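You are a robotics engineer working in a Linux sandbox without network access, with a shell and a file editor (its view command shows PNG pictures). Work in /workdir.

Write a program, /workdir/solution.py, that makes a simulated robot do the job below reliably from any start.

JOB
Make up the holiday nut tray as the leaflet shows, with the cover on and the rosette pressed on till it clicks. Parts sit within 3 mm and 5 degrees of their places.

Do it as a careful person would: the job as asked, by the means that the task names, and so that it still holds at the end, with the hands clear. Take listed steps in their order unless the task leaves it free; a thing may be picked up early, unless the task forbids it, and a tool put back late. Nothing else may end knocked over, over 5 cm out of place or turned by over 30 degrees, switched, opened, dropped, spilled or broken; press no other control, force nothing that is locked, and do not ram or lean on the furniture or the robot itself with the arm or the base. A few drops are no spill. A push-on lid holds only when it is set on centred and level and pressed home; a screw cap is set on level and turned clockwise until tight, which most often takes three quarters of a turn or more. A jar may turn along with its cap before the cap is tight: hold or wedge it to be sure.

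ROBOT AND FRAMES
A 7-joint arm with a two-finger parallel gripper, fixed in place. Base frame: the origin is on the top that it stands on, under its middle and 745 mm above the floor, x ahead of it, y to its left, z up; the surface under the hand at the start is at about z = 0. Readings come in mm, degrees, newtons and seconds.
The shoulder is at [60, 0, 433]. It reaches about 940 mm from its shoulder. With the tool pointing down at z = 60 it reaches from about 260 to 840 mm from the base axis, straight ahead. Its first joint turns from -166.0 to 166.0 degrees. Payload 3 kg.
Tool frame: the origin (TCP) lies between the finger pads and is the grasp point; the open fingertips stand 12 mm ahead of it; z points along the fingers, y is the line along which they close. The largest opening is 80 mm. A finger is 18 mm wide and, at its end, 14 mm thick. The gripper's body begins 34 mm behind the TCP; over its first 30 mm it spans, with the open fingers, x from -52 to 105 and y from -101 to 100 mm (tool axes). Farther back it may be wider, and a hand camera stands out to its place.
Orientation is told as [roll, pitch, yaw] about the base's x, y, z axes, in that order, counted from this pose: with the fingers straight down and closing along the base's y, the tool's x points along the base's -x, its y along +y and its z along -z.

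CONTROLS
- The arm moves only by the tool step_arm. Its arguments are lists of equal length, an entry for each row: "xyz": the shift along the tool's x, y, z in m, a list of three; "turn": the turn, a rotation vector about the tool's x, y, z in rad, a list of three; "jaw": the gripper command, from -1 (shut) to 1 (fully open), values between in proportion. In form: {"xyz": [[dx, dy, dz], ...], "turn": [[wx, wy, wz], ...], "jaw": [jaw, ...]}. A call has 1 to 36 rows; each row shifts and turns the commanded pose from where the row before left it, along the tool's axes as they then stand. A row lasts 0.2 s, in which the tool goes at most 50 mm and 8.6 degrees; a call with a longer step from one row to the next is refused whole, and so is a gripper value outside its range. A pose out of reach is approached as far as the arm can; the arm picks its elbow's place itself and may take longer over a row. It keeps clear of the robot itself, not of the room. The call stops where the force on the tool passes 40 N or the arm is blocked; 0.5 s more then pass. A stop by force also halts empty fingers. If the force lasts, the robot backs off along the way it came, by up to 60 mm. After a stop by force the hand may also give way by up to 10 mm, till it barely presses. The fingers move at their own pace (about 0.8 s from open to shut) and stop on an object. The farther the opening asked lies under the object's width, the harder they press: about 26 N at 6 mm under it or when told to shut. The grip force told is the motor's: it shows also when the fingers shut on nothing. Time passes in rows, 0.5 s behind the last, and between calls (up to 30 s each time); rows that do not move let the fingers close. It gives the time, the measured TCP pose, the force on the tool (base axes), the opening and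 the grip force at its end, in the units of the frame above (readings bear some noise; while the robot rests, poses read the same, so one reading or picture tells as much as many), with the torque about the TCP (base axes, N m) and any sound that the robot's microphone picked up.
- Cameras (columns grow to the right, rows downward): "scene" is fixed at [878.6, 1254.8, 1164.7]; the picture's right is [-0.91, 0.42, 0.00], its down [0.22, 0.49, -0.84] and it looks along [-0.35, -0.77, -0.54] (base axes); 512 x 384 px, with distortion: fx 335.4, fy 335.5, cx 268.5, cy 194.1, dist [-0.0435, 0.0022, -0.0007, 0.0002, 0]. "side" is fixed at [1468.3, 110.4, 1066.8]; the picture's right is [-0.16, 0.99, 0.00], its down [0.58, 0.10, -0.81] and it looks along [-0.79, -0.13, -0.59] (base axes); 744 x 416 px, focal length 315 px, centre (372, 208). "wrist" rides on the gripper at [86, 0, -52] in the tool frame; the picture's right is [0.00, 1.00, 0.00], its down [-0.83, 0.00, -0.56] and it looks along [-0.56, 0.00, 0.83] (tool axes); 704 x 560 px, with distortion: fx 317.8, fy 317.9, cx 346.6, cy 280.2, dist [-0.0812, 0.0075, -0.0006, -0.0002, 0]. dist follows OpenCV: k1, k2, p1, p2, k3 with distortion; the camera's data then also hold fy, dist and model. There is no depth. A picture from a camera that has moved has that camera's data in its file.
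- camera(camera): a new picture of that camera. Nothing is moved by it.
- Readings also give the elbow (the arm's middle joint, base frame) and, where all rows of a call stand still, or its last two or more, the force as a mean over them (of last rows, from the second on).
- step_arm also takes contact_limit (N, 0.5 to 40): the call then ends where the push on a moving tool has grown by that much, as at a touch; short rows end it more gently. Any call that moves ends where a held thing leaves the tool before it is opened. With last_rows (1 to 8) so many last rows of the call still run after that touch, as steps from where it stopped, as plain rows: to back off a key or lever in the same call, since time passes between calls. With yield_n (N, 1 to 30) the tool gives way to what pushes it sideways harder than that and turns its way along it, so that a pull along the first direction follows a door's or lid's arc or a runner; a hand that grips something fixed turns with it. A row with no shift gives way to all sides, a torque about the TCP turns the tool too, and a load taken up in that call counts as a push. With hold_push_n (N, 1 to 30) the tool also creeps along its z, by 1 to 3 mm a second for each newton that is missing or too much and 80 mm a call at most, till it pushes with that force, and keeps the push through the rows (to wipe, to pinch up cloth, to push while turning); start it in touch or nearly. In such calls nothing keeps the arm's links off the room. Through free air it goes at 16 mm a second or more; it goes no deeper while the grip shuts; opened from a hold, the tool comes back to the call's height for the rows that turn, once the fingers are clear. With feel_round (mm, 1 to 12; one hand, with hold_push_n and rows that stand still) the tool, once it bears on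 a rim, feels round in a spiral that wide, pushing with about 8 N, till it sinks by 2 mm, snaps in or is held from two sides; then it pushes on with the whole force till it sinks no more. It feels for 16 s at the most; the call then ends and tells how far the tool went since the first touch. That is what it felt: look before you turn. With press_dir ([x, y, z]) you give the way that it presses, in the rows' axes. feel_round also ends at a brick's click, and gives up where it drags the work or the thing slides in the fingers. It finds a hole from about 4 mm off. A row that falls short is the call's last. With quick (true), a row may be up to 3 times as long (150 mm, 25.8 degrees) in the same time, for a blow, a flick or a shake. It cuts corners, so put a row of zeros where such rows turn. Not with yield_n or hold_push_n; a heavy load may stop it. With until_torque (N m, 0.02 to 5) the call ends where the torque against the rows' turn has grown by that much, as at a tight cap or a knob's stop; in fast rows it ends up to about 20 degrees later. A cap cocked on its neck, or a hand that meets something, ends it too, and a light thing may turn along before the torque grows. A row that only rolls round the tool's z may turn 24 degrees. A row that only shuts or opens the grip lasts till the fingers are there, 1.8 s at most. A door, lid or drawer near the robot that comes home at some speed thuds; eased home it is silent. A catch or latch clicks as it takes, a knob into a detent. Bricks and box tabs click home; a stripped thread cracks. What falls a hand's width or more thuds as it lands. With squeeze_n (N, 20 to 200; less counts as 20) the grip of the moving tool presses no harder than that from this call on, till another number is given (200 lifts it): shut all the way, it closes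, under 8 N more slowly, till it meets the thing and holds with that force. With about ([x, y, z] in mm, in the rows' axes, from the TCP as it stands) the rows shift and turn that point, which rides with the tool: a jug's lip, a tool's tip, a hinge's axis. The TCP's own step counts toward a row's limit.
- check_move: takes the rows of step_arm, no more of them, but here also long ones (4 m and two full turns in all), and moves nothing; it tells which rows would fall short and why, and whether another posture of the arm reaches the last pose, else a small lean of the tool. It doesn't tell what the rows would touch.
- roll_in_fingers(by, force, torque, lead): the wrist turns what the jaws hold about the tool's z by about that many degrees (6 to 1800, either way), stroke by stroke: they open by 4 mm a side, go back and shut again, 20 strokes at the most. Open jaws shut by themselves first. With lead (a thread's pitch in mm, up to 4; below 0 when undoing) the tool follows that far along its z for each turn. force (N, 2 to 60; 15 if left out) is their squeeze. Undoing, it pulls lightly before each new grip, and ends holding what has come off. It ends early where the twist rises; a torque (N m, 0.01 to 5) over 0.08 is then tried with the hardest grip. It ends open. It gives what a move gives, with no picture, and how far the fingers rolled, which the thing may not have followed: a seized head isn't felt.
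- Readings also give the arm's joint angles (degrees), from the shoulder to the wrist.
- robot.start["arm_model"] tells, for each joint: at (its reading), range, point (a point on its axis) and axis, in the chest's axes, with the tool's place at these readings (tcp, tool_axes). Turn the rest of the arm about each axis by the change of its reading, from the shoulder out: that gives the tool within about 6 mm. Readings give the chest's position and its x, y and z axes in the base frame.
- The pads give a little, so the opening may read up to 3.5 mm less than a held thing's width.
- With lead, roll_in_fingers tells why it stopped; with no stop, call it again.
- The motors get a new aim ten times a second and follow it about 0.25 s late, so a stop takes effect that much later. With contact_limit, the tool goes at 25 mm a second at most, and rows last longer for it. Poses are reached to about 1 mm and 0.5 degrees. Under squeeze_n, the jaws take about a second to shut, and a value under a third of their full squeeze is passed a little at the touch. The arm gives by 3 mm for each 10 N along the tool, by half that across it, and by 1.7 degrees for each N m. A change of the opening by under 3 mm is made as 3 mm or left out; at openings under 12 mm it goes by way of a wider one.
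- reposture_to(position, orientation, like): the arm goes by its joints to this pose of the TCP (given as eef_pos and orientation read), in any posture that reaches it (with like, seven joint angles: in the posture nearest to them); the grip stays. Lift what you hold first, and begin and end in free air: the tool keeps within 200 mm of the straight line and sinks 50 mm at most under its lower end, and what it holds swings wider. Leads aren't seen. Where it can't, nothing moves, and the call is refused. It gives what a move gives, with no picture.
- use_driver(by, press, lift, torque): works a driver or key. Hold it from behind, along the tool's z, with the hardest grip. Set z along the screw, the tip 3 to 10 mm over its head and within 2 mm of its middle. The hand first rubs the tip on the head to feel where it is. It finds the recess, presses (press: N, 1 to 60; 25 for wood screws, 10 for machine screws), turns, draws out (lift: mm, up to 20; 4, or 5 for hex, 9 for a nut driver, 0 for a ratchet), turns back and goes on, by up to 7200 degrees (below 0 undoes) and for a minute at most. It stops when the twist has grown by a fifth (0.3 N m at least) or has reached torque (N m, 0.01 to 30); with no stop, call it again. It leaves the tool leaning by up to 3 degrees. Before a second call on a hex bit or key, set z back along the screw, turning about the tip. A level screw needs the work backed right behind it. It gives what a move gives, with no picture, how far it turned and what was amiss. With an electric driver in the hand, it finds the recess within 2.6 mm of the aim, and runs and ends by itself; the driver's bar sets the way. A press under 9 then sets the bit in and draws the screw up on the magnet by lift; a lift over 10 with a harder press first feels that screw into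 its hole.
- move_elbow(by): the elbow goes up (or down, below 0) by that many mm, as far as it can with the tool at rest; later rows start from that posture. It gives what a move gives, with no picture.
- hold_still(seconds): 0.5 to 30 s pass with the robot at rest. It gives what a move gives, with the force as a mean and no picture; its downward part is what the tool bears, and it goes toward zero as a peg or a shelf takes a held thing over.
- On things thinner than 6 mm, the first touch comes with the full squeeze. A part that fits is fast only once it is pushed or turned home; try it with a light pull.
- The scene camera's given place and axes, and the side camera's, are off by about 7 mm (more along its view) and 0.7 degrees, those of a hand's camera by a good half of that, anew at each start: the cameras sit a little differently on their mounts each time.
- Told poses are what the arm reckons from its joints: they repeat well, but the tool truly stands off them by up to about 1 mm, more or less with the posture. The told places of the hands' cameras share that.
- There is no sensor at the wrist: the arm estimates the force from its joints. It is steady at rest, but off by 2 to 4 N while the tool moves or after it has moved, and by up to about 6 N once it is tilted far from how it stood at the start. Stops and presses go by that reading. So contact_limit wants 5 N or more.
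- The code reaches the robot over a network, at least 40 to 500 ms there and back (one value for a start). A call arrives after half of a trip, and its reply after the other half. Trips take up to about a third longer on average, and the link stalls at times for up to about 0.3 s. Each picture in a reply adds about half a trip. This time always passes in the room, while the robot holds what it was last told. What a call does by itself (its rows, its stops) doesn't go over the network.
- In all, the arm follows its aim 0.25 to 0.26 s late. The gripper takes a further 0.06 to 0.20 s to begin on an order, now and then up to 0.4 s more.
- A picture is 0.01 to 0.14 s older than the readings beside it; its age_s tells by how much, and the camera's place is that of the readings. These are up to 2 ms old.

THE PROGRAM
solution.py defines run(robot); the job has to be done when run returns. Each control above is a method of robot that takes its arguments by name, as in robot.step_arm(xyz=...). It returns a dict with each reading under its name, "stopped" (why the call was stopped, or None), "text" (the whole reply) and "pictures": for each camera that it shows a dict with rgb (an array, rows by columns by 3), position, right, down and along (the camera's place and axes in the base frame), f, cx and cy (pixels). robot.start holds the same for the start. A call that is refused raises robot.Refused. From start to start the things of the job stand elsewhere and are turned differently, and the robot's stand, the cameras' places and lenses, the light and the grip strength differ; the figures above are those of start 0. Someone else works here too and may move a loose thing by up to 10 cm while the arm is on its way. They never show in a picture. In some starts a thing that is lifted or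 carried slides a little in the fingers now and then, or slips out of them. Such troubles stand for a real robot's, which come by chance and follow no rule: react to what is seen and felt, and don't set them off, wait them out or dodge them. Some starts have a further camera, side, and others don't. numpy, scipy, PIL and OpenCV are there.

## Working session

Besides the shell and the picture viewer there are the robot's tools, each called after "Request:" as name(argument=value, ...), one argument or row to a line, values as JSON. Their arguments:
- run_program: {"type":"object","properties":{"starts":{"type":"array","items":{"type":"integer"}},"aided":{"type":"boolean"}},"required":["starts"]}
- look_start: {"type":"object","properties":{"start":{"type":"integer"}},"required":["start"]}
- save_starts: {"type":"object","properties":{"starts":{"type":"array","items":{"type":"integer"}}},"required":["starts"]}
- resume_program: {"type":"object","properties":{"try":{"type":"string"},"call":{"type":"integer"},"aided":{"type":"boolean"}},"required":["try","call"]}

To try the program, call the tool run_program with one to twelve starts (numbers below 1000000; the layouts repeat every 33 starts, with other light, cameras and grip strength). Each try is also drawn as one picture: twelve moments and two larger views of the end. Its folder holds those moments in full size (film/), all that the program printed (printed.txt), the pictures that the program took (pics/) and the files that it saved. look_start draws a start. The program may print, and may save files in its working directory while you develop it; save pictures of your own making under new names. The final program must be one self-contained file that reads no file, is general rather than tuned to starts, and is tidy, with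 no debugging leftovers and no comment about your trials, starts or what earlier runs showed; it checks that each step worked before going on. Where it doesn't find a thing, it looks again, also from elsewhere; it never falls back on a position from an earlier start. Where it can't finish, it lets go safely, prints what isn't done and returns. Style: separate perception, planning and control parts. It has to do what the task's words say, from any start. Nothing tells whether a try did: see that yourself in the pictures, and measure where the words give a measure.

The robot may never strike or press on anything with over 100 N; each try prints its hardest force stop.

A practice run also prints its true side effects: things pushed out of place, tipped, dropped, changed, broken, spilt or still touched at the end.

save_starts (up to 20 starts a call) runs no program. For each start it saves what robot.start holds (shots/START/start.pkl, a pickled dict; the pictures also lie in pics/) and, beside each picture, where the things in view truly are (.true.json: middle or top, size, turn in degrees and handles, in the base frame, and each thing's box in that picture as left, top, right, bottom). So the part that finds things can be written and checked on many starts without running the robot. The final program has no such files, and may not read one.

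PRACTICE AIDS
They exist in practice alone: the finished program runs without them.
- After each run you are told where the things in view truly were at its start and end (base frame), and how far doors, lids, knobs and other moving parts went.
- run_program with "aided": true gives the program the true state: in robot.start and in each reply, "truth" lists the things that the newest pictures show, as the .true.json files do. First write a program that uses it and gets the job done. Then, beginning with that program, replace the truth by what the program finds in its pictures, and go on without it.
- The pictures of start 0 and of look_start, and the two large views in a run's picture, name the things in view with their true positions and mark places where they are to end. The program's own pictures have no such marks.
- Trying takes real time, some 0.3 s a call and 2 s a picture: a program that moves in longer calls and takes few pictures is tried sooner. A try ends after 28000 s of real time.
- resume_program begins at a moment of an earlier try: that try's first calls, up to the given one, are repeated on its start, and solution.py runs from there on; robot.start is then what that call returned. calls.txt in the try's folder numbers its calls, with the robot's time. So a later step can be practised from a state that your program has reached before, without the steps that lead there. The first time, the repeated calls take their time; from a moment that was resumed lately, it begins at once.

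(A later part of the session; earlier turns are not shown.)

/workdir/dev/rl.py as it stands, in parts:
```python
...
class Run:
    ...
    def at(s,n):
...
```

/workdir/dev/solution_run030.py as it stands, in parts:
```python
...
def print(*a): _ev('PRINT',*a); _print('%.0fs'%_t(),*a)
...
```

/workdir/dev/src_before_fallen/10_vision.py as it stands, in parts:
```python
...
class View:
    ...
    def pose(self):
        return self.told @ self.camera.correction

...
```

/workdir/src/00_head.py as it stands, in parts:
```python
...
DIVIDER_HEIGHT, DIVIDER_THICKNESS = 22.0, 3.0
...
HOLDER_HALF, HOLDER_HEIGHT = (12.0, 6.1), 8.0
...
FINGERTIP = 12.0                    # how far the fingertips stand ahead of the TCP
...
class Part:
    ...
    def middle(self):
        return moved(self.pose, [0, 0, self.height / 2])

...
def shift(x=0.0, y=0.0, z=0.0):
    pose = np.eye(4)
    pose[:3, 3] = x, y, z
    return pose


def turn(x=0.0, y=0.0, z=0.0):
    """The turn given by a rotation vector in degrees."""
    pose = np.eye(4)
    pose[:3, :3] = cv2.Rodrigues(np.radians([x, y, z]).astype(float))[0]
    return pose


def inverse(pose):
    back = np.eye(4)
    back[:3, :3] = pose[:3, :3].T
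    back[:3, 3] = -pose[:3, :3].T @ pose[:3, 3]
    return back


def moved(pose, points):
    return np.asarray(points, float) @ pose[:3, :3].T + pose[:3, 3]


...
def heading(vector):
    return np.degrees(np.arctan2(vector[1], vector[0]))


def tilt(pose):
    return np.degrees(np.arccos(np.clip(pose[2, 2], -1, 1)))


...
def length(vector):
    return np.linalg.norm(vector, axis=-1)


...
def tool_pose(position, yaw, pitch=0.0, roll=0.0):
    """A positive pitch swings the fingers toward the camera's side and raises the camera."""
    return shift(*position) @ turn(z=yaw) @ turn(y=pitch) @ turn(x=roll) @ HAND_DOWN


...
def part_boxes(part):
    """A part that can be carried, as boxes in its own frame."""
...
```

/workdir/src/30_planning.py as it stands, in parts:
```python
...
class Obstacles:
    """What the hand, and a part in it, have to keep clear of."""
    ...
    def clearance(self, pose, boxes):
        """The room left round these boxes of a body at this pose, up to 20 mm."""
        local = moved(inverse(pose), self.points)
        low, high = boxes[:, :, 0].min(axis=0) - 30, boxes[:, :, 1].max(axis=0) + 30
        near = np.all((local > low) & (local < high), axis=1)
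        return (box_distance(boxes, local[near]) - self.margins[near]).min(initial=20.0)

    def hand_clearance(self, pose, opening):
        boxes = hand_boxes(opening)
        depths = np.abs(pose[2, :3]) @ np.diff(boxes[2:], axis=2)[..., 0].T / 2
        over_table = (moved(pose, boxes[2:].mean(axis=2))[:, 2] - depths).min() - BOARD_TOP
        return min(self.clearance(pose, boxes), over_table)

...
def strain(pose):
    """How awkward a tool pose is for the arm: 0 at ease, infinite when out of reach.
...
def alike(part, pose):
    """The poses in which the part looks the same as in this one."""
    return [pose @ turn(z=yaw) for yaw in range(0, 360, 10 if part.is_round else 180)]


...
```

```bash
cd /workdir && cat src/40_control.py; sed -n 1,330p src/50_job.py
```

```text
# =============================================================================
# Control
# =============================================================================

MAX_ROWS = 36


class Arm:
    """Moves the tool through poses and keeps track of the commanded pose."""

    def __init__(self, robot):
        self.robot, self.state = robot, robot.start
        self.aim = self.pose
        self.linkage = Linkage(robot.start, self.pose)
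        self.opening = FULL_OPENING
        self.snaps = 0                  # how many clicks have been heard

    @property
    def pose(self):
        roll, pitch, yaw = self.state["orientation"]
        return tool_pose(self.state["eef_pos"], yaw, pitch, roll)

    @property
    def gap(self):
        return self.state["finger_gap"]

    @property
    def posture(self):
        return np.array(self.state["joint angles"])

    @property
    def twist(self):
        """How far the upper arm or the forearm has wound itself from the upright posture."""
        return max(1.3 * abs(self.posture[2]), abs(self.posture[4]))

    def rows(self, poses):
        steps = [inverse(a) @ b for a, b in zip([self.aim] + poses, poses)]
        return dict(xyz=[(step[:3, 3] / 1000).tolist() for step in steps],
                    turn=[np.radians(turn_vector(step)).tolist() for step in steps],
                    jaw=[2 * self.opening / FULL_OPENING - 1] * len(steps))

    def reaches(self, poses):
        """Whether the arm can follow these poses from where it stands."""
        try:
            reply = self.robot.check_move(**self.rows(poses))
        except self.robot.Refused:
            return False
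        return "fall short" not in reply["text"]

    def follow(self, poses, **options):
        """Runs one row for each pose. True if the tool got to the last one unstopped."""
        for first in range(0, len(poses), MAX_ROWS):
            chunk = poses[first:first + MAX_ROWS]
            self.state = self.robot.step_arm(**self.rows(chunk), **options)
            self.snaps += "snap" in str(self.state.get("heard"))
            miss = inverse(chunk[-1]) @ self.pose
            if self.state["stopped"] or length(miss[:3, 3]) > 5 or length(turn_vector(miss)) > 3:
                self.aim = self.pose
                return False
            self.aim = blend(chunk[-1], self.pose, 0.15)
        return True

    def straight(self, goal, step=40.0, **options):
        return self.follow(paced([self.aim, goal], step), **options)

    def set_opening(self, opening, **options):
        """Moves the fingers, and once more if a stop by force has halted them."""
        self.opening = float(np.clip(opening, 0, FULL_OPENING))
        if not self.follow([self.aim], **options):
            self.follow([self.aim], **options)

    def trim(self, goal):
        """Brings the measured pose as close to the goal as the joints resolve."""
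        for _ in range(2):
            miss = inverse(self.pose) @ goal
            if length((goal - self.pose)[:2, 3]) < 0.7 and length(turn_vector(miss)) < 0.45:
                break
            if not self.straight(self.aim @ blend(np.eye(4), miss, 0.7)):
                return
        self.aim = goal

    def press(self, force, **options):
        """Presses straight down with this force."""
        down = -UP @ self.aim[:3, :3]
        self.follow([self.aim] * 10, hold_push_n=force, press_dir=down.tolist(), **options)
        self.aim = self.pose

    def take_posture(self, posture):
        """Goes by the joints to this posture. True if it got there."""
        pose = self.linkage.tool(posture)
        try:
            self.state = self.robot.reposture_to(position=pose[:3, 3].tolist(), like=posture.tolist(),
                                                 orientation=tool_angles(pose)[::-1].tolist())
        except self.robot.Refused:
            return False
        self.aim = self.pose
        return not self.state["stopped"]

    def picture(self):
        return self.robot.camera(camera="wrist")["pictures"]["wrist"]
# =============================================================================
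# The job
# =============================================================================

ATTEMPTS = 14
CUP_TOLERANCE = 2.5                 # how far a cup may look to be off the middle of its cell
IN_ITS_CELL = 9.0                   # and how far when it still stands in the cell
SEAT_TOLERANCE = 5.0                # the other parts' seats guide them, so they are home or far off
SNAP_FORCE, LEVELLING_FORCE = 29.0, 18.0
SAFE_TIPS = 60.0                    # fingertips above this height pass over the small parts


class Setback(Exception):
    """Something did not work, and is to be tried again."""


class Job:
    """Carries out the leaflet's steps and checks each of them."""

    def __init__(self, robot):
        self.arm, self.scene = Arm(robot), Scene()
        self.camera = Camera(robot.start["pictures"]["wrist"], self.arm.pose)
        self.eyes = Eyes(self.camera, self.scene)
        self.steps = leaflet_steps()
        self.fitted = {}                # the number of a step: the part that is in its seat
        self.held = self.hold = None    # the part in the hand, and its pose in the tool frame
        self.came_by = []               # the poses by which it was lifted
        self.taken = None               # the part that was taken for the present step
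        self.dropped = False            # whether that one has yet to be looked for
        self.clicked = False            # whether the part that was seated last has clicked
        self.failed_grips = []

    # ---- moving ------------------------------------------------------------

    def move(self, poses, **options):
        """Follows the poses. False if the arm stopped short."""
        arrived = self.arm.follow(poses, **options)
        self.check_grip()
        return arrived

    def check_grip(self):
        """Notes where the held part is now; a setback if it is no longer in the fingers."""
        part = self.held
        if part is not None:
            part.pose = self.arm.pose @ self.hold
            if self.arm.gap < handling_of(part).least or "left" in str(self.arm.state["stopped"]):
                self.held, self.dropped = None, True
                part.pose = levelled(part.pose, BOARD_TOP)
                raise Setback(f"the {part} slipped out of the fingers")

    def straight(self, goal, step=30.0, **options):
        return self.move(paced([self.arm.aim, goal], step), **options)

    def travel(self, goal):
        """Goes to a pose by a way that touches nothing. False if there is none."""
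        obstacles, step = Obstacles(self.scene, [self.held]), 45 if self.held is None else 28
        found = ways(self.arm.aim, goal, obstacles, self.arm.opening, self.held, self.hold)
        for poses in itertools.islice(found, 3):
            if not self.arm.reaches(thinned(poses, 30)):
                continue
            if self.move(paced(poses, step) + [goal]):
                return True
            stopped = self.arm.state["stopped"]
            if not stopped:
                return length(self.arm.pose[:3, 3] - goal[:3, 3]) < 10
            reached = np.argmin([length(motion_of(inverse(self.arm.aim) @ pose)) for pose in poses])
            went_back = self.move(paced([self.arm.aim, *poses[max(0, reached - 1)::-1]], step))
            if "blocked" not in stopped or not went_back:
                raise Setback(f"the arm was stopped: {stopped}")
        return False

    def rise(self):
        """Takes the hand, and what it holds, straight up out from among the parts."""
        if self.held is not None:
            goal = raised(self.held, self.arm.aim, self.hold, CARRY_BOTTOM + 25)
        else:
            goal = shift(z=max(0.0, 130 - self.arm.aim[2, 3])) @ self.arm.aim
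        if not self.straight(goal, 15):
            self.straight(goal, 15)

    def unwind(self, allowed=90):
        """Turns the arm upright if it has wound itself up by more than this. True if it did."""
        if self.held is not None or self.arm.twist < allowed:
            return False
        self.rise()
        found = unwinding_ways(self.arm.linkage, self.arm.posture, Obstacles(self.scene), self.arm.opening)
        for lifted, upright in itertools.islice(found, 4):
            if self.arm.take_posture(lifted):
                return self.arm.take_posture(upright)
        return False

    # ---- looking -----------------------------------------------------------

    def look(self):
        return View(self.camera, self.arm.picture(), self.arm.gap)

    def look_at(self, target, swivel, distance=290.0, pitch=12.0):
        """A list with a view of the target from this side, or none if that is out of reach."""
        obstacles = Obstacles(self.scene, [self.held])
        for pose in view_poses(target, swivel, self.camera.mount, distance, pitch):
            if obstacles.way_clearance([pose], self.arm.opening, self.held, self.hold) > 15 \
                    and self.travel(pose):
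                return [self.look()]
        return self.look_at(target, swivel, distance, pitch) if self.unwind(45) else []

    def survey(self, further=0):
        poses = survey_poses(further)
        self.unwind()
        self.straight(shift(z=max(0.0, poses[0][2, 3] - self.arm.aim[2, 3])) @ self.arm.aim, 45)
        return [self.look() for pose in poses if self.travel(pose)]

    def get_bearings(self):
        """Finds the tray, the leaflet, the camera's true seat and then all the parts."""
        for further in range(3):
            views = self.survey(further)
            if self.scene.tray is None:
                views += self.study_tray([(view, view.clear()) for view in views])
            if self.scene.tray is not None and self.take_stock(views):
                return
        if self.scene.tray is None:
            raise Setback("the tray was not found")

    def take_stock(self, views):
        """Adds the parts in these views, with a closer look at unclear ones. True if all are found."""
        for spot in self.eyes.take_stock(views)[:3]:
            if self.scene.missing():
                self.eyes.take_stock(self.look_at(spot, 180, 230) + self.look_at(spot, 110, 230))
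        return not self.scene.missing()

    def study_tray(self, sights):
        """Finds the tray and calibrates the camera on it. Gives the views taken for that."""
        self.scene.leaflet = find_leaflet(sights) or self.scene.leaflet
        pose = find_tray(sights, WORK_AREA)
        if pose is None:
            return []
        tray = Part("tray", "", facing_leaflet(pose, self.scene.leaflet))
        self.scene.parts.append(tray)
        close = [view for swivel in (185, 100, 15, -70) for view in self.look_at(tray.middle, swivel)]
        wide = [view for view, _ in showing(sights, tray.middle, 60)]
        if calibrate(self.camera, close, wide, tray):
            self.scene.tray = tray
            balance_white(self.camera, close, tray)
            for view in close + [view for view, _ in sights]:
                view.colours.clear()
            sights = [(view, view.clear()) for view, _ in sights]
            self.scene.leaflet = find_leaflet(sights) or self.scene.leaflet
        else:
            self.scene.parts.remove(tray)
        return close

    def locate(self, part, view):
        """Makes sure where a part is. True if this view told that, False if it took a search."""
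        if self.eyes.track(part, [view]) or self.eyes.recognise(part, [view], area_round(part.middle, 200)):
            return True
        print(f"The {part} is not where it was; looking for it.")
        self.search(part)
        return False

    def search(self, part):
        """Looks for a part round its last place from several sides, then all over the table."""
        spot, views = part.middle, []
        for swivels in ((180, 90, 0), (-70, 135)):
            views += [view for swivel in swivels for view in self.look_at(spot, swivel, 290)]
            if self.eyes.recognise(part, views, area_round(spot, 200)):
                return
        if self.held is not None or not self.eyes.recognise(part, self.survey(1), WORK_AREA):
            raise Setback(f"the {part} was not found")

    def fell_into_seat(self, step):
        """Looks for the part that was dropped. True if it has come to stand at its seat."""
        self.search(self.taken)
        self.dropped = False
        return not self.taken.has_fallen and length((self.taken.pose - self.seat(step))[:3, 3]) < IN_ITS_CELL

    # ---- taking a part -----------------------------------------------------

    def seat(self, step):
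        """Where the step's part belongs. The rosette goes on the cover's peg as that stands."""
        if step.kind == "rosette":
            return self.scene.all("cover", "")[0].pose @ shift(z=KNOB_TOP)
        return self.scene.tray.pose @ step.seat

    def first_reachable(self, plans):
        """The cheapest of the plans that the arm can follow, or None."""
        if not plans:
            return None
        costs = sum((doubts(plans, tool) for tool in self.failed_grips), np.array([p.cost for p in plans]))
        for _ in range(25):
            plan = plans[costs.argmin()]
            if costs.min() == np.inf:
                break
            if self.arm.reaches(rehearsal(self.arm.aim, plan)):
                return plan
            costs += doubts(plans, plan.tool)
        return None

    def direct_plan(self, step, parts):
        return self.first_reachable([plan for part in parts if not part.has_fallen for plan in pick_plans(
            self.scene, part, self.seat(step), self.arm.aim, self.camera.mount)])

    def plan(self, step, parts, aside=False):
        """The best way that the arm can follow to bring one of these parts to its seat.

        Where there is none, or if asked for, it is a way to stand one of them on a free spot first.
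        """
        plan = None
        if not aside and not all(part.has_fallen for part in parts):
            plan = self.direct_plan(step, parts) or self.unwind(30) and self.direct_plan(step, parts)
        plan = plan or self.first_reachable(
            [plan for part in parts for plan in aside_plans(self.scene, part, self.arm.aim)])
        if plan is None:
            self.failed_grips = []
            if not self.unwind(30) and not self.make_room(60):
                self.search(parts[0])
            raise Setback(f"no way was found to take the {name(step)}")
        return plan

    def approach(self, step):
        """Brings the hand in front of a part for this step and gives the plan to take it."""
        parts = [part for part in self.scene.all(step.kind, step.variety)
                 if not part.placed and self.taken in (None, part)]
        if not parts:
            self.take_stock(self.survey(1))
            raise Setback(f"no {name(step)} was at hand")
        self.unwind()
        plan, standoff = self.plan(step, parts), shift(z=-HANDLING[step.kind].standoff)
        for _ in range(4):
            self.arm.opening = plan.opening
            if not self.travel(plan.tool @ standoff):
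                self.failed_grips.append(plan.tool)
                break
            view = self.look()
            in_view = self.locate(plan.part, view)
            if in_view:
                self.eyes.check_neighbours(plan.part, view)
            plan = self.plan(step, [plan.part], plan.aside and in_view)
            change = inverse(self.arm.aim) @ plan.tool @ standoff
            if in_view and length(change[:3, 3]) < 30 and length(turn_vector(change)) < 25:
                return plan
        raise Setback(f"the hand did not get to the {plan.part}")

    def reach_in(self, plan):
        """Feels the way to the plan's grip. Gives by how much the fingers were stopped short of it."""
        self.arm.opening = plan.opening
        near = plan.tool @ shift(z=-np.clip(SAFE_TIPS + FINGERTIP - plan.tool[2, 3], 26, 55))
        close = plan.tool @ shift(z=-10)
        last_step = 1.2 if tips_height(plan.tool, plan.opening) < BOARD_TOP + 3 else 3
        self.move(paced([self.arm.aim, plan.tool @ shift(z=-0.8 * HANDLING[plan.part.kind].standoff), near], 25))
        if self.move(paced([self.arm.aim, close], 3) + paced([close, plan.tool], last_step), contact_limit=7):
            return 0.0
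        short = length(self.arm.pose[:3, 3] - plan.tool[:3, 3])
        if short > (7 if plan.part.kind == "rosette" and not plan.aside else 3):
            self.failed_grips.append(plan.tool)
            self.straight(near, 15)
            raise Setback(f"the fingers met something on the way to the {plan.part}")
        self.straight(shift(z=0.7) @ self.arm.aim)
        return short

    def touch_down(self, depth):
        """Goes on along the fingers by this much, or till they are just clear of what they meet."""
        if not self.straight(self.arm.aim @ shift(z=depth), 1, contact_limit=6):
            self.straight(self.arm.aim @ shift(z=-0.5))

    def grip(self, plan):
        """Shuts the fingers on the plan's part and gives its pose in the tool frame."""
        handling, hold = handling_of(plan.part), inverse(plan.grip)
        hold[[0, 2], 3] += (inverse(self.arm.pose) @ plan.tool)[[0, 2], 3]
        self.arm.set_opening(0, squeeze_n=handling.squeeze)
        if not handling.least < self.arm.gap < handling.release - 6:
            self.failed_grips.append(plan.tool)
            self.arm.set_opening(plan.opening)
            raise Setback(f"the fingers did not close on the {plan.part}")
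        return hold

    def pick(self, step):
        """Takes a part for this step and lifts it. True if this grip is fit to seat it with."""
        plan = self.approach(step)
        part, short = plan.part, self.reach_in(plan)
        if part.kind == "divider" and plan.aside:
            self.touch_down(4)
        self.hold = self.grip(plan)
        if self.taken is None and part.kind != "rosette" and tilt(part.pose) < 3 and part.pose[2, 3] < 11:
            self.scene.free_spots.append(part.pose[:3, 3])
        self.held = self.taken = part
        way = lifting_way(part, self.arm.aim, self.hold, self.arm.gap, Obstacles(self.scene, [part]))
        self.came_by = [pose @ self.hold for pose in [self.arm.aim, *way]]
        for pose in way:
            if not self.straight(pose, 12):
                raise Setback(f"the {part} did not come up freely")
        return not plan.aside and short < 3

    def stand_aside(self):
        """Lets the held part go on a free spot, from where it is taken again."""
        part = self.held
        if part.kind == "divider" and part.has_fallen:
            return self.stand_up()
        options = landings(landing_poses(self.scene, part), part, self.arm.pose) if part.is_round else []
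        for _, release in options[:4]:
            if self.travel(shift(z=55) @ release) and self.arm.reaches([release]):
                break
        else:
            return self.put_back()
        if self.straight(shift(z=10) @ release, 3, contact_limit=7):
            self.straight(shift(z=-2) @ release, 1.5, contact_limit=6)
        self.release(HANDLING[part.kind].openings[0])
        self.dropped = tilt(part.pose) > 25
        if not self.dropped:
            part.pose = levelled(part.pose, part_points(part)[:, 2].min())
        self.straight(self.arm.aim @ shift(z=-RETREAT), 12)
        self.rise()

    def stand_up(self):
        """Leans the divider that is held by its edges on a rack, and pushes it upright there."""
        divider, opening = self.held, handling_of(self.held).release
        for _, release, closing, standing in leaning_poses(self.scene, divider, self.hold):
            if self.travel(shift(z=55) @ release) and self.arm.reaches([release, closing]):
                break
        else:
            return self.put_back()
        if self.straight(shift(z=8) @ release, 3, contact_limit=7):
            self.straight(shift(z=-2) @ release, 1, contact_limit=5)
        self.release(opening)
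        self.dropped = True
        self.straight(shift(z=4) @ closing, 2, contact_limit=7)
        self.touch_down(8)
        self.arm.set_opening(0, squeeze_n=HANDLING["divider"].squeeze)
        if HANDLING["divider"].least < self.arm.gap < 2 * DIVIDER_THICKNESS:
            divider.pose, self.dropped = standing, False
        self.arm.set_opening(HANDLING["divider"].release if self.arm.gap < 10 else opening)
        self.straight(self.arm.aim @ shift(z=-RETREAT), 8)
```

```bash
cd /workdir && sed -n 331,600p src/50_job.py; cat dev/drop.txt; cat dev/t_pinch.py; cat dev/rl.py
```

```text
        self.rise()

    # ---- putting it in its seat --------------------------------------------

    def hover(self, step):
        """Brings the held part over its seat and gives the pose that it is to have there."""
        part = self.held
        base = self.scene.all("cover", "")[0] if step.kind == "rosette" else self.scene.tray
        measured = False
        for _ in range(5):
            options = placings(part, inverse(self.hold), self.seat(step), Obstacles(self.scene, [part]))
            options.sort(key=lambda o: o[0] + 3 * swing(self.arm.aim, o[1] @ inverse(self.hold)))
            for _, target in options[:8]:
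                over = target @ shift(z=HOVER[step.kind]) @ inverse(self.hold)
                change = inverse(self.arm.aim) @ over
                if measured and length(change[:3, 3]) < 12 and length(turn_vector(change)) < 12:
                    return target
                if self.travel(over):
                    break
            else:
                break
            view = self.look()
            self.measure_hold(view)
            if part.kind == "cover" and not self.eyes.track(base, [view]):
                self.put_back()
                self.locate(base, self.look())
                raise Setback("the tray had moved")
            measured = self.locate(base, view)
        raise Setback(f"the {part} could not be brought over its place")

    def measure_hold(self, view):
        part = self.held
        fit = self.eyes.in_hand(part, view)
        if fit.quality < 0.7 * GOOD_FIT[part.kind]:
            print(f"The {part} does not show clearly in the fingers.")
        else:
            part.pose, self.hold = fit.pose, inverse(self.arm.pose) @ fit.pose

    def place(self, step, attempt):
        """Puts the held part into its seat and lets go."""
        part, snaps = self.held, self.arm.snaps
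        target = self.hover(step)
        first, *middle, last = [target @ pose @ inverse(self.hold) for pose in entry_way(part, attempt)]
        self.straight(first, 12, contact_limit=8)
        self.arm.trim(first)
        if step.kind == "rosette":
            self.straight(middle[0], 1.5, contact_limit=6)
            if self.arm.snaps == snaps:
                self.arm.press(SNAP_FORCE, feel_round=5)
                self.check_grip()
        elif step.kind == "divider":
            if self.find_slots(*middle):
                self.straight(last, 1.3, contact_limit=9)
        elif self.straight(middle[0], 3, contact_limit=7):
            self.straight(last, 1.3, contact_limit=7)
        self.clicked = self.arm.snaps > snaps
        if (inverse(target) @ part.pose)[2, 3] > 4 and not self.clicked:
            if step.kind == "divider":
                self.square_up()
            raise Setback(f"the {part} caught on the way into its place")
        self.release(HANDLING[step.kind].release)
        part.pose = target
        self.straight(self.arm.aim @ shift(z=-RETREAT), 12)

    def find_slots(self, dipped, slid, level, lowered):
        """Feels a divider's ends into their slots, one after the other. False if it was stopped."""
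        if not self.move(wiggled(self.arm.aim, dipped, 0.33, 0.67), contact_limit=10):
            slid = shift(z=(self.arm.aim - dipped)[2, 3]) @ slid
        self.straight(slid, 2)
        return self.move(wiggled(slid, level, 0.02, 0.5) + paced([level, lowered], 3), contact_limit=12)

    def square_up(self):
        """Presses the held divider on the top of a wall of the tray, which levels it in the fingers."""
        self.rise()
        for rest in levelling_poses(self.scene, self.held, self.hold, self.arm.aim):
            if self.travel(shift(z=30) @ rest):
                self.straight(shift(z=-5) @ rest, 1.5, contact_limit=7)
                self.arm.press(LEVELLING_FORCE)
                if -4 < (self.arm.pose - rest)[2, 3] < 14:      # it may have slid down in the fingers
                    self.hold = inverse(self.arm.pose) @ levelled(self.arm.pose @ self.hold, TRAY_TOP)
                return

    def press_home(self, rosette):
        """Presses on the top of a rosette that sits on its peg, unless it has clicked."""
        if self.clicked:
            return
        top, snaps = moved(rosette.pose, (ROSETTE_HEIGHT + FINGERTIP) * UP), self.arm.snaps
        touch = tool_pose(top, tool_angles(self.arm.aim)[0])
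        self.arm.opening = 0
        if self.travel(shift(z=25) @ touch):
            self.straight(shift(z=-4) @ touch, 1.5, contact_limit=6)
            self.arm.press(SNAP_FORCE)
            self.rise()
        if self.arm.snaps == snaps:
            raise Setback("the rosette is on its peg but has not clicked")

    def release(self, opening):
        self.held = None
        self.arm.set_opening(opening)

    def put_back(self):
        """Sets the held part down where it was taken from."""
        part, hold = self.held, self.hold
        way = [pose @ inverse(hold) for pose in reversed(self.came_by)]
        if self.travel(way[0]):
            self.move(paced([self.arm.aim, *way[1:], shift(z=-3) @ way[-1]], 3), contact_limit=7)
            part.pose = self.came_by[0]
        else:
            self.straight(shift(z=-part_points(part)[:, 2].min()) @ self.arm.aim, 3, contact_limit=7)
        self.release(handling_of(part).release)
        self.rise()

    def inspect(self, part, step):
        """Looks how far a part that was let go is off its seat; at a divider from the side."""
        swivel = polar(self.arm.aim)[3]
        if part.kind == "divider":
            swivels = [swivel + side * angle for angle in (75, 105, 50)
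                       for side in ((1, -1) if swivel < 60 else (-1, 1))]
        else:
            swivels = [swivel, swivel + (50 if swivel < 60 else -50), 150, 30]
        distance, pitch = 160 if part.is_round else 230, -4 if part.kind == "divider" else 8
        first, error = [], np.inf
        for other in swivels:
            views = self.look_at(part.middle, other, distance, pitch)
            if views and self.locate(self.scene.tray, views[0]):
                error = self.eyes.seat_error(part, self.seat(step), views + first if error < np.inf else views)
                if first or error < (IN_ITS_CELL if part.kind == "cup" else SEAT_TOLERANCE):
                    break
                first = views
        return error

    def nudge(self, cup, step):
        """Slides a cup that stands in its cell to the middle of it. False if there is no way to."""
        self.unwind()
        plan = self.direct_plan(step, [cup])
        if plan is None:
            return False
        self.arm.opening = plan.opening
        if not self.travel(plan.tool @ shift(z=-RETREAT)):
            return False
        self.reach_in(plan)
        hold = self.grip(plan)
        goal = shift(*(self.seat(step) - self.arm.pose @ hold)[:2, 3], 0.4) @ self.arm.pose
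        self.straight(goal, 1.5)
        self.arm.trim(goal)
        cup.pose = levelled(self.arm.pose @ hold, TRAY_FLOOR)
        self.release(HANDLING["cup"].release)
        self.straight(self.arm.aim @ shift(z=-RETREAT), 12)
        return True

    def settle(self, part, step):
        """Whether a part that was let go is in its seat. A cup that is a little off is put right."""
        error = self.inspect(part, step)
        if part.kind != "cup":
            return error < SEAT_TOLERANCE
        for wanted in (1.6, 1.9, 2.2):
            if wanted < error < IN_ITS_CELL and self.nudge(part, step):
                error = self.inspect(part, step)
        return error < CUP_TOLERANCE

    # ---- the whole job -----------------------------------------------------

    def make_room(self, farthest):
        """Draws the tray away from the robot's base, if it stands too close. True if it did."""
        tray = self.scene.tray
        for touch, pull in itertools.islice(towing_plans(self.scene, farthest), 6):
            self.unwind()
            start, end = shift(*(-8 * unit(pull))) @ touch, shift(*pull) @ touch
            self.arm.opening = TOWING_OPENING
            if self.travel(start @ shift(z=-80)) and self.arm.reaches([start, end]):
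                before = tray.middle
                if not self.locate(tray, self.look()) or length(tray.middle - before) > 4:
                    return self.make_room(farthest)
                if self.straight(start @ shift(z=-20), 8, contact_limit=7) \
                        and self.straight(start, 2.5, contact_limit=7):
                    self.straight(end, 1.5)
                    self.scene.move(tray, shift(*(self.arm.pose - touch)[:2, 3]) @ tray.pose)
                    self.straight(shift(*(-5 * unit(pull))) @ self.arm.aim, 5)
                self.rise()
                self.locate(tray, self.look())
                return True
        return False

    def recover(self, setback):
        print(f"Setback: {setback}.")
        with contextlib.suppress(Setback):
            self.rise()

    def persist(self, action, *arguments):
        """Does something, and does it again after a setback, three times at the most."""
        for _ in range(2):
            try:
                return action(*arguments)
            except Setback as setback:
                self.recover(setback)
        return action(*arguments)

    def carry_out(self, number, in_tray=None):
        """Does a step of the leaflet. A part that is in the tray already is checked first."""
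        step, tries, last_try = self.steps[number], 0, 1
        self.taken, self.failed_grips = in_tray, []
        for _ in range(ATTEMPTS):
            try:
                if self.dropped and self.fell_into_seat(step):
                    in_tray = self.taken
                if in_tray is None:
                    if self.held is None:
                        last_try = tries + (HANDLING[step.kind].tries if self.pick(step) else 0)
                    if tries == last_try:
                        self.stand_aside()
                        continue
                    tries += 1
                    self.place(step, tries - 1)
                part, in_tray = self.taken, None
                part.placed = False
                if self.settle(part, step):
                    part.placed, self.fitted[number] = True, part
                    return
                print(f"The {part} does not sit right.")
            except Setback as setback:
                self.recover(setback)
        raise Setback(f"the {name(step)} could not be put in its place")

    def shifted_cups(self):
        """Looks over the filled tray and gives the steps whose cups seem to have shifted."""
        tray = self.scene.tray
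        views = self.look_at(tray.middle, 150, 220, 20) + self.look_at(tray.middle, 60, 220, 20)
        if not (views and self.locate(tray, views[-1])):
            return []
        return [number for number, part in self.fitted.items() if part.kind == "cup"
                and self.eyes.seat_error(part, self.seat(self.steps[number]), views) > CUP_TOLERANCE - 0.3]

    def do_all(self):
        self.persist(self.get_bearings)
        self.persist(self.make_room, 40)
        for number, step in enumerate(self.steps):
            for shifted in self.persist(self.shifted_cups) if step.kind == "cover" else []:
                self.carry_out(shifted, self.fitted.pop(shifted))
            self.carry_out(number)
        rosette = self.fitted.pop(number)
        self.persist(self.press_home, rosette)
        self.fitted[number] = rosette

    def withdraw(self):
        """Puts back what is still held and takes the hand clear."""
        with contextlib.suppress(Setback):
            if self.held is not None:
                self.put_back()
        self.release(self.arm.opening or FULL_OPENING)
        self.straight(shift(z=max(0.0, 220 - self.arm.aim[2, 3])) @ self.arm.aim)


def run(robot):
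    job = Job(robot)
    try:
        job.do_all()
    except (Setback, robot.Refused) as setback:
        print(f"Stopping: {setback}.")
    job.withdraw()
    left = [name(step) for number, step in enumerate(job.steps) if number not in job.fitted]
    print("Not done: " + ", ".join(left) + "." if left else "The tray is made up.")
_rows=Arm.rows; _D=dict(arm=False,seen=set())
def _rows2(s,poses):
    r=_rows(s,poses)
    if _D['arm'] and _D['arm']!='check' and len(poses)>6 and _D.get('go'):
        k=max(1,min(len(poses)-6,int(len(poses)*_D['arm']))); r['jaw'][k:k+3]=[-0.75]*3; _D['arm']=False; _ev('INJECT drop row',k,len(poses))
    return r
Arm.rows=_rows2
_fo=Arm.follow
def _fo2(s,poses,**k):
    _D['go']=True
    try: return _fo(s,poses,**k)
    finally: _D['go']=False
Arm.follow=_fo2
_hv=Job.hover
def _hover(s,step):
    if id(s.held) not in _D['seen']:
        _D['seen'].add(id(s.held)); _D['arm']=[0.1,0.3,0.5,0.7][(len(_D['seen'])+int(s.scene.tray.pose[0,3]))%4]
    return _hv(s,step)
Job.hover=_hover
ATTEMPTS=6
def _all(s):
    s.persist(s.get_bearings); s.persist(s.make_room,40)
    for i in range(4): s.carry_out(i)
Job.do_all=_all
from rl import *
for name,after in (('031_start45',217),('031_start25',93),('031_start54',64)):
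    R=Run(name); n=min(k for k in R.v if k>after); v,sc,e=R.at(n)
    d=[p for p in sc.parts if p.kind=='divider' and p.has_fallen][0]
    print(name,n,d,d.middle,tilt(d.pose),'slope',np.degrees(np.arcsin(d.pose[2,0])),len(pinch_plans(sc,d,v.tool)))
    ob=Obstacles(sc,[d]); L,A=d.pose[:3,0],d.pose[:3,2]
    slope,roll=np.degrees(np.arcsin([-L[2],A[2]])); side=np.sign(np.cross(L,A)[2])
    for rr in (np.clip(roll,-20,20),0):
        fr=shift(*d.middle)@turn(z=heading(L))@turn(y=slope)@turn(x=side*rr)
        print(' roll %.0f'%rr,[[(round(ob.hand_clearance(fr@tool_pose((x,0,12.5),yaw),36),1),round(min(99,strain(fr@tool_pose((x,0,12.5),yaw))))) for x in (-36,-18,0,18,36)] for yaw in (0,180)].__repr__().replace('np.float64',''))
        t=fr@tool_pose((0,0,12.5),0)
        print('   lean',[round(w[0]) for w in leaning_poses(sc,d,inverse(t)@d.pose)],[round(w[0]) for w in leaning_poses(sc,d,inverse(t@turn(z=180))@d.pose)])
from env import *
class Run:
    def __init__(s,name):
        s.dir=sorted(glob.glob(f'/workdir/runs/*{name}'))[-1]; s.log=pickle.load(open(s.dir+'/log.pkl','rb')); s.cam=None
        s.v={v['n']:v for v in s.log['views']}
    def file(s,n): return sorted(glob.glob(s.dir+'/pics/*_wrist.png'),key=lambda f:int(f.split('/')[-1].split('_')[0]))[1:][list(s.v).index(n)]
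    def at(s,n):
        r=s.v[n]; pic=dict(r['pic'],rgb=cv2.imread(s.file(n))[...,::-1].copy())
        if s.cam is None:
            s.cam=Camera(pic,r['pose']); s.cam.seat,s.cam.cast,s.cam.correction,s.cam.calibrated=s.log['seat'],s.log['cast'],s.log['correction'],True
        sc=Scene(); sc.leaflet=r['leaflet']; sc.held=None
        for k,v,pose,placed,held in r['parts']:
            p=Part(k,v,pose.copy()); p.placed=placed; sc.parts.append(p)
            if k=='tray': sc.tray=p
            if held: sc.held=p
        r0=next((r for r in s.v.values() if sum(p[0]=='divider' for p in r['parts'])==4),None); sc.racks=[levelled(p[2],BOARD_TOP) for p in r0['parts'] if p[0]=='divider'] if r0 else []
        return View(s.cam,pic,r['gap']),sc,Eyes(s.cam,sc)
    def truth(s,n): return truth_parts(s.v[n]['truth'] or [])
    def calls(s,a,b):
        for n,name,kw,r in s.log['calls']:
            if a<=n<=b: print(n,r['time'],kw.get('xyz'),{k:v for k,v in kw.items() if k not in('xyz','turn','jaw')},r['eef_pos'],r['orientation'],'F',r['contact_force'],'T',r['ft_torque'],'gap',r['finger_gap'],(r['stopped'] or '')[:60],r.get('heard') or '')
def nearest(sc,kind,point): return min((p for p in sc.parts if p.kind==kind),key=lambda p:length(p.middle-point))
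```

```bash
cd /workdir && ./mk && cd dev && cat > t_lean.py <<'EOF'
from rl import *
for name,after in (('031_start45',217),('031_start25',93),('031_start54',64)):
    R=Run(name); n=min(k for k in R.v if k>after); v,sc,e=R.at(n)
    d=[p for p in sc.parts if p.kind=='divider' and p.has_fallen][0]
    print(name,n,d,d.middle.round(),round(tilt(d.pose)), 'tray',sc.tray.middle.round())
    ob=Obstacles(sc,[d]); L,A=d.pose[:3,0],d.pose[:3,2]
    slope,roll=np.degrees(np.arcsin([-L[2],A[2]])); side=np.sign(np.cross(L,A)[2])
    fr=shift(*d.middle)@turn(z=heading(L))@turn(y=slope)@turn(x=side*np.clip(roll,-20,20))
    for yaw in (0,180):
      t=fr@tool_pose((0,0,12.5),yaw); hold=inverse(t)@d.pose
      for rack in sc.racks:
        occupied=[str(p) for p in sc.parts if p.kind=='divider' and length(p.middle-moved(rack,[0,0,11]))<8]
        if occupied: continue
        for fl in (0,180):
            rk=rack if (rack[:3,3]-sc.tray.middle)@rack[:3,1]>0 else rack@turn(z=180)
            rk=rk@turn(z=fl)
            lying=rk@shift(0,HOLDER_HALF[1]+DIVIDER_HEIGHT-6,HOLDER_HEIGHT+1.5)@turn(x=90)
            release=min((pose@inverse(hold) for pose in alike(d,lying)),key=lambda pose:pose[2,2])
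            standing=rk@shift(0,HOLDER_HALF[1]+1.5)
            closing=min((standing@tool_pose((0,0,FINGERTIP+2),y) for y in (0,180)),key=lambda pose:-pose[:3,0]@release[:3,0])
            print('  yaw',yaw,'rack',rack[:3,3].round(),'flip',fl,'strain',round(min(99,strain(release))),round(min(99,strain(closing))),
              'room rel',[round(ob.hand_clearance(release,o),1) for o in (40,30)],'close',[round(ob.hand_clearance(closing,o),1) for o in (40,30)],'part',round(ob.clearance(shift(z=3)@release@hold,part_boxes(d)),1))
    print('   others',[(str(p),p.middle.round().tolist()) for p in sc.parts if p.kind=='divider'])
EOF
python3 t_lean.py | sed 's/np.float64//g'
```

```text
2484 lines
031_start45 224 short divider [ 407. -102.    6.] 105 tray [481.  24.  18.]
  yaw 0 rack [ 355. -142.    8.] flip 0 strain 0 0 room rel [(-3.4), (-1.3)] close [(-4.7), (-4.7)] part 3.0
  yaw 0 rack [ 355. -142.    8.] flip 180 strain 0 0 room rel [(-6.0), (-2.2)] close [(-3.6), (0.4)] part 3.0
  yaw 0 rack [606. 159.   8.] flip 0 strain 0 0 room rel [(20.0), (20.0)] close [(15.4), (15.4)] part 3.0
  yaw 0 rack [606. 159.   8.] flip 180 strain 0 0 room rel [(20.0), (20.0)] close [(15.4), (15.4)] part 3.0
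  yaw 0 rack [579. 132.   8.] flip 0 strain 0 0 room rel [(11.7), (16.7)] close [(6.1), (9.1)] part 3.0
  yaw 0 rack [579. 132.   8.] flip 180 strain 0 0 room rel [(-3.5), (1.5)] close [(-5.7), (-2.0)] part 3.0
  yaw 180 rack [ 355. -142.    8.] flip 0 strain 0 0 room rel [(-3.4), (-1.3)] close [(-4.7), (-4.7)] part 3.0
  yaw 180 rack [ 355. -142.    8.] flip 180 strain 0 0 room rel [(-6.0), (-2.2)] close [(-3.6), (0.4)] part 3.0
  yaw 180 rack [606. 159.   8.] flip 0 strain 0 0 room rel [(20.0), (20.0)] close [(15.4), (15.4)] part 3.0
  yaw 180 rack [606. 159.   8.] flip 180 strain 0 0 room rel [(20.0), (20.0)] close [(15.4), (15.4)] part 3.0
  yaw 180 rack [579. 132.   8.] flip 0 strain 0 0 room rel [(11.7), (16.7)] close [(6.1), (9.1)] part 3.0
  yaw 180 rack [579. 132.   8.] flip 180 strain 0 0 room rel [(-3.5), (1.5)] close [(-5.7), (-2.0)] part 3.0
   others [('short divider', [382.0, -116.0, 19.0]), ('short divider', [407.0, -102.0, 6.0]), ('long divider', [501.0, 4.0, 26.0]), ('long divider', [461.0, 44.0, 26.0])]
031_start25 100 long divider [346. 135.  37.] 79 tray [322.  39.  18.]
  yaw 0 rack [315. 239.   8.] flip 0 strain 0 0 room rel [(3.1), (4.5)] close [(0.6), (5.6)] part 3.0
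  yaw 0 rack [315. 239.   8.] flip 180 strain 0 0 room rel [(-6.1), (-1.6)] close [(-3.3), (-0.2)] part 3.0
  yaw 180 rack [315. 239.   8.] flip 0 strain 0 0 room rel [(3.1), (4.5)] close [(0.6), (5.6)] part 3.0
  yaw 180 rack [315. 239.   8.] flip 180 strain 0 0 room rel [(-6.1), (-1.6)] close [(-3.3), (-0.2)] part 3.0
   others [('long divider', [346.0, 135.0, 37.0]), ('long divider', [316.0, 201.0, 19.0]), ('short divider', [351.0, -112.0, 19.0]), ('short divider', [351.0, -150.0, 18.0])]
031_start54 67 long divider [579. 126.  35.] 104 tray [449.  47.  18.]
  yaw 0 rack [606. 159.   8.] flip 0 strain 0 0 room rel [(-3.9), (-1.3)] close [(-4.2), (-3.8)] part 3.0
  yaw 0 rack [606. 159.   8.] flip 180 strain 0 0 room rel [(-6.0), (-1.8)] close [(-3.4), (0.5)] part 3.0
  yaw 180 rack [606. 159.   8.] flip 0 strain 0 0 room rel [(-3.9), (-1.3)] close [(-4.2), (-3.8)] part 3.0
  yaw 180 rack [606. 159.   8.] flip 180 strain 0 0 room rel [(-6.0), (-1.8)] close [(-3.4), (0.5)] part 3.0
   others [('short divider', [382.0, -115.0, 19.0]), ('short divider', [355.0, -142.0, 19.0]), ('long divider', [579.0, 126.0, 35.0]), ('long divider', [579.0, 132.0, 18.0])]
```

```bash
cd /workdir/dev && cat >> t_lean.py <<'EOF'
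rk=sc.racks[[length(r[:2,3]-[606,159])<5 for r in sc.racks].index(True)]; rk=rk if (rk[:3,3]-sc.tray.middle)@rk[:3,1]>0 else rk@turn(z=180)
print([(str(p),moved(inverse(rk),p.middle).round().tolist()) for p in sc.parts])
import glob; print(glob.glob('/workdir/runs/031_start54/*'))
EOF
python3 t_lean.py | sed 's/np.float64//g' | tail -2; ls /workdir/runs/031_start54/film | head -20
```

```text
[('tray', [-32.0, -190.0, 10.0]), ('red cup', [-281.0, 101.0, 11.0]), ('blue cup', [-0.0, 69.0, 19.0]), ('red cup', [-0.0, 149.0, 19.0]), ('green cup', [76.0, 86.0, 19.0]), ('purple cup', [85.0, 229.0, 18.0]), ('blue cup', [-91.0, 208.0, 19.0]), ('green cup', [-0.0, 229.0, 19.0]), ('white cup', [84.0, 149.0, 19.0]), ('white cup', [-104.0, 61.0, 19.0]), ('short divider', [35.0, -352.0, 11.0]), ('short divider', [36.0, -390.0, 11.0]), ('long divider', [4.0, -43.0, 27.0]), ('long divider', [0.0, -38.0, 10.0]), ('cover', [1.0, -540.0, 33.0]), ('rosette', [-106.0, -371.0, 10.0])]
['/workdir/runs/031_start54/film', '/workdir/runs/031_start54/calls.txt', '/workdir/runs/031_start54/solution.py', '/workdir/runs/031_start54/events.txt', '/workdir/runs/031_start54/printed.txt', '/workdir/runs/031_start54/pics', '/workdir/runs/031_start54/log.pkl', '/workdir/runs/031_start54/film.png']
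00_0s.png
01_12s.png
02_24s.png
03_41s.png
04_53s.png
05_77s.png
06_90s.png
07_109s.png
08_126s.png
09_150s.png
10_169s.png
11_188s.png
```

```bash
cd /workdir && for s in 45 25 54; do echo == $s; grep -n -i "INJECT\|Setback\|recognise\|not where\|JUDGE\|Stopping" runs/031_start$s/events.txt | cut -c1-200 | head -40; done; cat dev/hooks.py | head -80
```

```text
== 45
5:  78.8 #53 INJECT drop row 7 15
6:  82.5 #54 PRINT Setback: the long divider slipped out of the fingers.
7:  96.4 #64   recognise long divider True 3 [559.3, 80.9, 38.4] err[0.3, -0.1, 0.4] tilt 86.1/83 dyaw 0.3
24: 190.3 #119 INJECT drop row 9 15
25: 193.9 #120 PRINT Setback: the long divider slipped out of the fingers.
26: 208.1 #130   recognise long divider False 3 [461.3, 43.2, 19.0] err[-37.7, -25.8, -28.0] tilt 0.0/0 dyaw -27.5
27: 221.3 #136   recognise long divider False 5 [461.3, 43.2, 19.0] err[-37.7, -25.8, -28.0] tilt 0.0/0 dyaw -27.5
30: 267.7 #173   recognise long divider True 11 [499.0, 68.5, 46.7] err[0.0, -0.5, -0.3] tilt 0.2/0 dyaw 0.4
42: 330.0 #206 INJECT drop row 1 12
43: 333.1 #207 PRINT Setback: the short divider slipped out of the fingers.
44: 345.0 #217   recognise short divider True 3 [406.7, -102.3, 6.3] err[0.7, 0.7, 0.3] tilt 105.3/112 dyaw -0.0
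47: 354.0 #220 PRINT Setback: no way was found to take the short divider.
48: 368.0 #230   recognise short divider True 3 [406.7, -102.6, 7.2] err[0.7, 0.4, 1.2] tilt 121.0/112 dyaw 0.2
49: 368.0 #230 PRINT Setback: no way was found to take the short divider.
50: 385.8 #240   recognise short divider True 3 [407.0, -102.6, 7.3] err[1.0, 0.4, 1.3] tilt 121.0/112 dyaw 0.1
51: 385.8 #240 PRINT Setback: no way was found to take the short divider.
52: 403.7 #250   recognise short divider True 3 [406.7, -102.5, 6.3] err[0.7, 0.5, 0.3] tilt 119.0/112 dyaw 0.3
53: 403.7 #250 PRINT Setback: no way was found to take the short divider.
54: 422.1 #260   recognise short divider True 3 [406.6, -102.8, 6.8] err[0.6, 0.2, 0.8] tilt 118.4/112 dyaw 0.3
55: 422.1 #260 PRINT Setback: no way was found to take the short divider.
56: 426.5 #261 PRINT Stopping: the short divider could not be put in its place.
58: 429.0 #263 JUDGE BAD worst 467.6 short divider 179.7, short divider 118.3, red cup 340.6, blue cup 283.0, green cup 340.2, white cup 233.7, purple cup 441.4, white cup 345.6, green cup 268.4, blue
== 25
8: 112.0 #62 PRINT Setback: the long divider slipped out of the fingers.
9: 131.1 #72   recognise long divider True 3 [315.6, 239.2, 20.3] err[-0.4, -0.8, 1.3] tilt 0.9/0 dyaw -0.1
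13: 147.3 #82 INJECT drop row 7 15
14: 151.4 #83 PRINT Setback: the long divider slipped out of the fingers.
15: 167.3 #93   recognise long divider True 3 [345.7, 135.2, 37.4] err[-0.3, -0.8, -0.6] tilt 79.4/90 dyaw -0.3
20: 197.0 #106 PRINT Setback: no way was found to take the long divider.
21: 215.7 #116   recognise long divider True 3 [361.4, 133.8, 37.7] err[-0.6, -1.2, -0.3] tilt 93.5/90 dyaw 0.4
22: 215.7 #116 PRINT Setback: no way was found to take the long divider.
25: 225.4 #120 PRINT Setback: no way was found to take the long divider.
26: 242.9 #130   recognise long divider True 3 [361.4, 133.8, 37.9] err[-0.6, -1.2, -0.1] tilt 93.5/90 dyaw 0.4
27: 242.9 #130 PRINT Setback: no way was found to take the long divider.
28: 246.1 #131 PRINT Stopping: the long divider could not be put in its place.
30: 248.1 #133 JUDGE BAD worst 472.9 long divider 100.0, long divider 108.8, short divider 182.3, short divider 119.1, red cup 314.9, blue cup 313.5, green cup 340.0, white cup 216.6, purple cup 472.9
== 54
5:  80.1 #53 INJECT drop row 4 15
6:  83.7 #54 PRINT Setback: the long divider slipped out of the fingers.
7:  98.0 #64   recognise long divider True 3 [578.7, 125.8, 34.6] err[0.7, -0.2, 2.6] tilt 103.8/96 dyaw 0.3
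8: 116.5 #73   recognise long divider True 3 [578.8, 126.8, 33.8] err[0.8, 0.8, 1.8] tilt 103.4/96 dyaw 0.1
9: 116.5 #73 PRINT Setback: no way was found to take the long divider.
10: 133.3 #83   recognise long divider True 3 [578.8, 126.5, 33.7] err[0.8, 0.5, 1.7] tilt 103.2/96 dyaw 0.1
11: 133.3 #83 PRINT Setback: no way was found to take the long divider.
12: 150.3 #93   recognise long divider True 3 [578.9, 126.7, 33.5] err[0.9, 0.7, 1.5] tilt 103.3/96 dyaw 0.1
13: 150.3 #93 PRINT Setback: no way was found to take the long divider.
14: 167.0 #103   recognise long divider True 3 [578.9, 126.6, 33.3] err[0.9, 0.6, 1.3] tilt 102.5/96 dyaw 0.1
15: 167.0 #103 PRINT Setback: no way was found to take the long divider.
16: 184.1 #113   recognise long divider True 3 [578.9, 126.5, 33.3] err[0.9, 0.5, 1.3] tilt 103.1/96 dyaw 0.1
17: 184.1 #113 PRINT Setback: no way was found to take the long divider.
18: 186.0 #114 PRINT Stopping: the long divider could not be put in its place.
20: 188.1 #116 JUDGE BAD worst 436.2 long divider 148.6, long divider 161.0, short divider 205.1, short divider 146.7, red cup 278.4, blue cup 262.4, green cup 346.3, white cup 202.0, purple cup 436.2
# ---- dev hooks ----
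import pickle as _pk, time as _time
_LOG=dict(views=[],events=[],calls=[]); _COL={'hazelnut':'red','chickpea':'blue','pistachio':'green','raisin':'white','turkish':'purple'}
_S=dict(job=None,truth=None,n=0)
def _t(): return _S['job'].arm.state['time']
def _ev(*a): _LOG['events'].append('%6.1f #%d '%(_t(),_S['n'])+' '.join(str(x) for x in a))
def _r(v,n=1): return np.round(np.asarray(v,float),n).tolist()
def _err(part,pose=None):
    pose=part.pose if pose is None else pose; mid=moved(pose,[0,0,part.height/2]); best=None
    for t in _S['truth'] or []:
        n=t['name'].split()
        if n[-1]==part.kind and (part.kind not in('cup','divider') or _COL.get(n[0],n[0])==part.variety):
            d=mid-np.array(t['centre'])
            if best is None or length(d)<length(best[0]): best=d,t
    if best is None: return ''
    return 'err%s tilt %.1f/%s'%(_r(best[0]),tilt(pose),best[1]['tilt'])+('' if part.is_round else ' dyaw %.1f'%((heading(pose[:3,0])-best[1]['yaw']+90)%180-90))
class _Robot:
    def __init__(s,r): s.r=r; s.start=r.start; s.Refused=r.Refused
    def __getattr__(s,name):
        def call(**kw):
            _S['n']+=1
            try: rep=getattr(s.r,name)(**kw)
            except s.Refused as e: _ev('REFUSED',name,str(e)[:200]); raise
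            if name=='camera': _S['truth']=rep.get('truth'); _S['pic']=_S['n']
            elif name=='check_move':
                if 'fall short' in rep['text']: _ev('check',rep['text'][:110].replace('\n',' '))
            else:
                _LOG['calls'].append((_S['n'],name,{k:(len(v) if k in('xyz','turn','jaw') else v) for k,v in kw.items()},{k:v for k,v in rep.items() if k not in('truth','pictures','text')}))
                if rep.get('stopped') or rep.get('heard'): _ev('stop',str(rep.get('stopped')).replace('the force on the tool changed by as much as was asked','contact').split(';')[0][:90],'heard',rep.get('heard'),rep['eef_pos'],'F',rep['contact_force'],'gap',rep['finger_gap'])
            return rep
        return call
def _wrap(cls,name,after):
    f=getattr(cls,name)
    def g(self,*a,**k):
        r=f(self,*a,**k); after(self,r,*a,**k); return r
    setattr(cls,name,g)
def _pic(self,r):
    j=_S['job']
    _LOG['views'].append(dict(n=_S['n'],pic={k:v for k,v in r.items() if k!='rgb'},gap=self.gap,pose=self.pose,truth=_S['truth'],
        parts=[(p.kind,p.variety,p.pose.copy(),p.placed,p is j.held) for p in j.scene.parts],leaflet=j.scene.leaflet,spots=list(j.scene.free_spots),hold=j.hold,came_by=j.came_by,fitted={k:j.scene.parts.index(p) for k,p in j.fitted.items()},opening=self.opening))
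_wrap(Arm,'picture',_pic)
_wrap(Eyes,'fit',lambda s,f,p,*a,**k:_ev('  fit',p,'q%.2f'%f.quality,_r(f.scores,2),'shown%.2f'%f.shown,'moved',_r(motion_of(inverse(p.pose)@f.pose)),_err(p,f.pose)) if f.quality<0.45 or p is not None and not (p.is_round and _S.get('nb')) else None)
_cn=Eyes.check_neighbours
def _cn2(s,*a): _S['nb']=1; _cn(s,*a); _S['nb']=0
Eyes.check_neighbours=_cn2
_wrap(Eyes,'in_hand',lambda s,f,p,v:_ev('  hand',p,'q%.2f'%f.quality,_r(f.scores,2),'slid',_r(motion_of(inverse(p.pose)@f.pose)),'doubt',_r(f.doubt),_err(p,f.pose),'gap',v.opening))
_wrap(Eyes,'recognise',lambda s,r,p,v,a:_ev('  recognise',p,r,len(v),_r(p.middle),_err(p)))
_wrap(Arm,'press',lambda s,r,*a,**k:_ev("PRESS",s.state['text'][s.state['text'].find('finger_force'):].replace('\n',' ')[-330:]))
_wrap(Eyes,'take_stock',lambda s,r,v:_ev('stock',not s.scene.missing(),_r(r,0),len(v),len(s.scene.parts),'mount',_r(s.camera.mount[:3,3]),'leaflet',s.scene.leaflet and _r(list(s.scene.leaflet[0][:3,3])+[s.scene.leaflet[1]],0)))
_wrap(Job,'plan',lambda s,p,*a:_ev('ASIDE tilt%.0f->%.0f'%(tilt(p.part.pose),tilt(p.release@inverse(p.grip))) if p.aside else 'plan',p.part,'cost%.0f'%p.cost,_r(polar(p.tool),0),'->',_r(polar(p.release),0),p.opening))
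_fi=Fit.__init__
def _fi2(s,*a,**k): _fi(s,*a,**k); _S['fit']=s
Fit.__init__=_fi2
_wrap(Job,'nudge',lambda s,r,*a:_ev('NUDGE',r))
_wrap(Arm,'take_posture',lambda s,r,p:_ev('POSTURE',r,_r(p,0),_r(s.posture,0)))
_wrap(Eyes,'seat_error',lambda s,r,p,seat,v:_ev('SITS',p,'%.1f'%r,'q%.2f'%_S['fit'].quality,_r(_S['fit'].scores,2),'shown%.2f'%_S['fit'].shown,_r(motion_of(inverse(seat if p.is_round else nearest_alike(seat,p.pose))@_S['fit'].pose)),_err(p,_S['fit'].pose)))
_print=print
def print(*a): _ev('PRINT',*a); _print('%.0fs'%_t(),*a)
_init=Job.__init__
def _init2(s,r): _init(s,r); _S['job']=s
Job.__init__=_init2
def _judge(T):
    tr=[t for t in T if t['name']=='marble tray']
    if not tr: return 'JUDGE no tray'
    tr=tr[0]; P=shift(*tr['centre'][:2])@turn(z=tr['yaw']); out=[]; worst=0
    for st in leaflet_steps():
        want=moved(P@st.seat,[0,0,Part(st.kind,st.variety,P).height/2]) if st.kind!='cover' else moved(P,[0,0,48])
        c=[t for t in T if t['name'].split()[-1]==st.kind and (st.kind not in('cup','divider') or _COL.get(t['name'].split()[0],t['name'].split()[0])==st.variety)]
        d=min([length(want-t['centre']) for t in c],default=99); worst=max(worst,d)
        if d>2.2: out.append('%s %.1f'%(name(st),d))
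    return 'JUDGE %s worst %.1f %s'%('OK' if worst<3 else 'BAD',worst,', '.join(out))
def _final(robot):
    T=robot.camera(camera='wrist').get('truth') if 'truth' in robot.start else None
    r=_judge(T) if T else ''; _ev(r); return r
_run=run
def run(robot):
    t0=_time.process_time()
    try: _run(_Robot(robot))
    except Exception:
        import traceback; _print(traceback.format_exc()[-900:])
```

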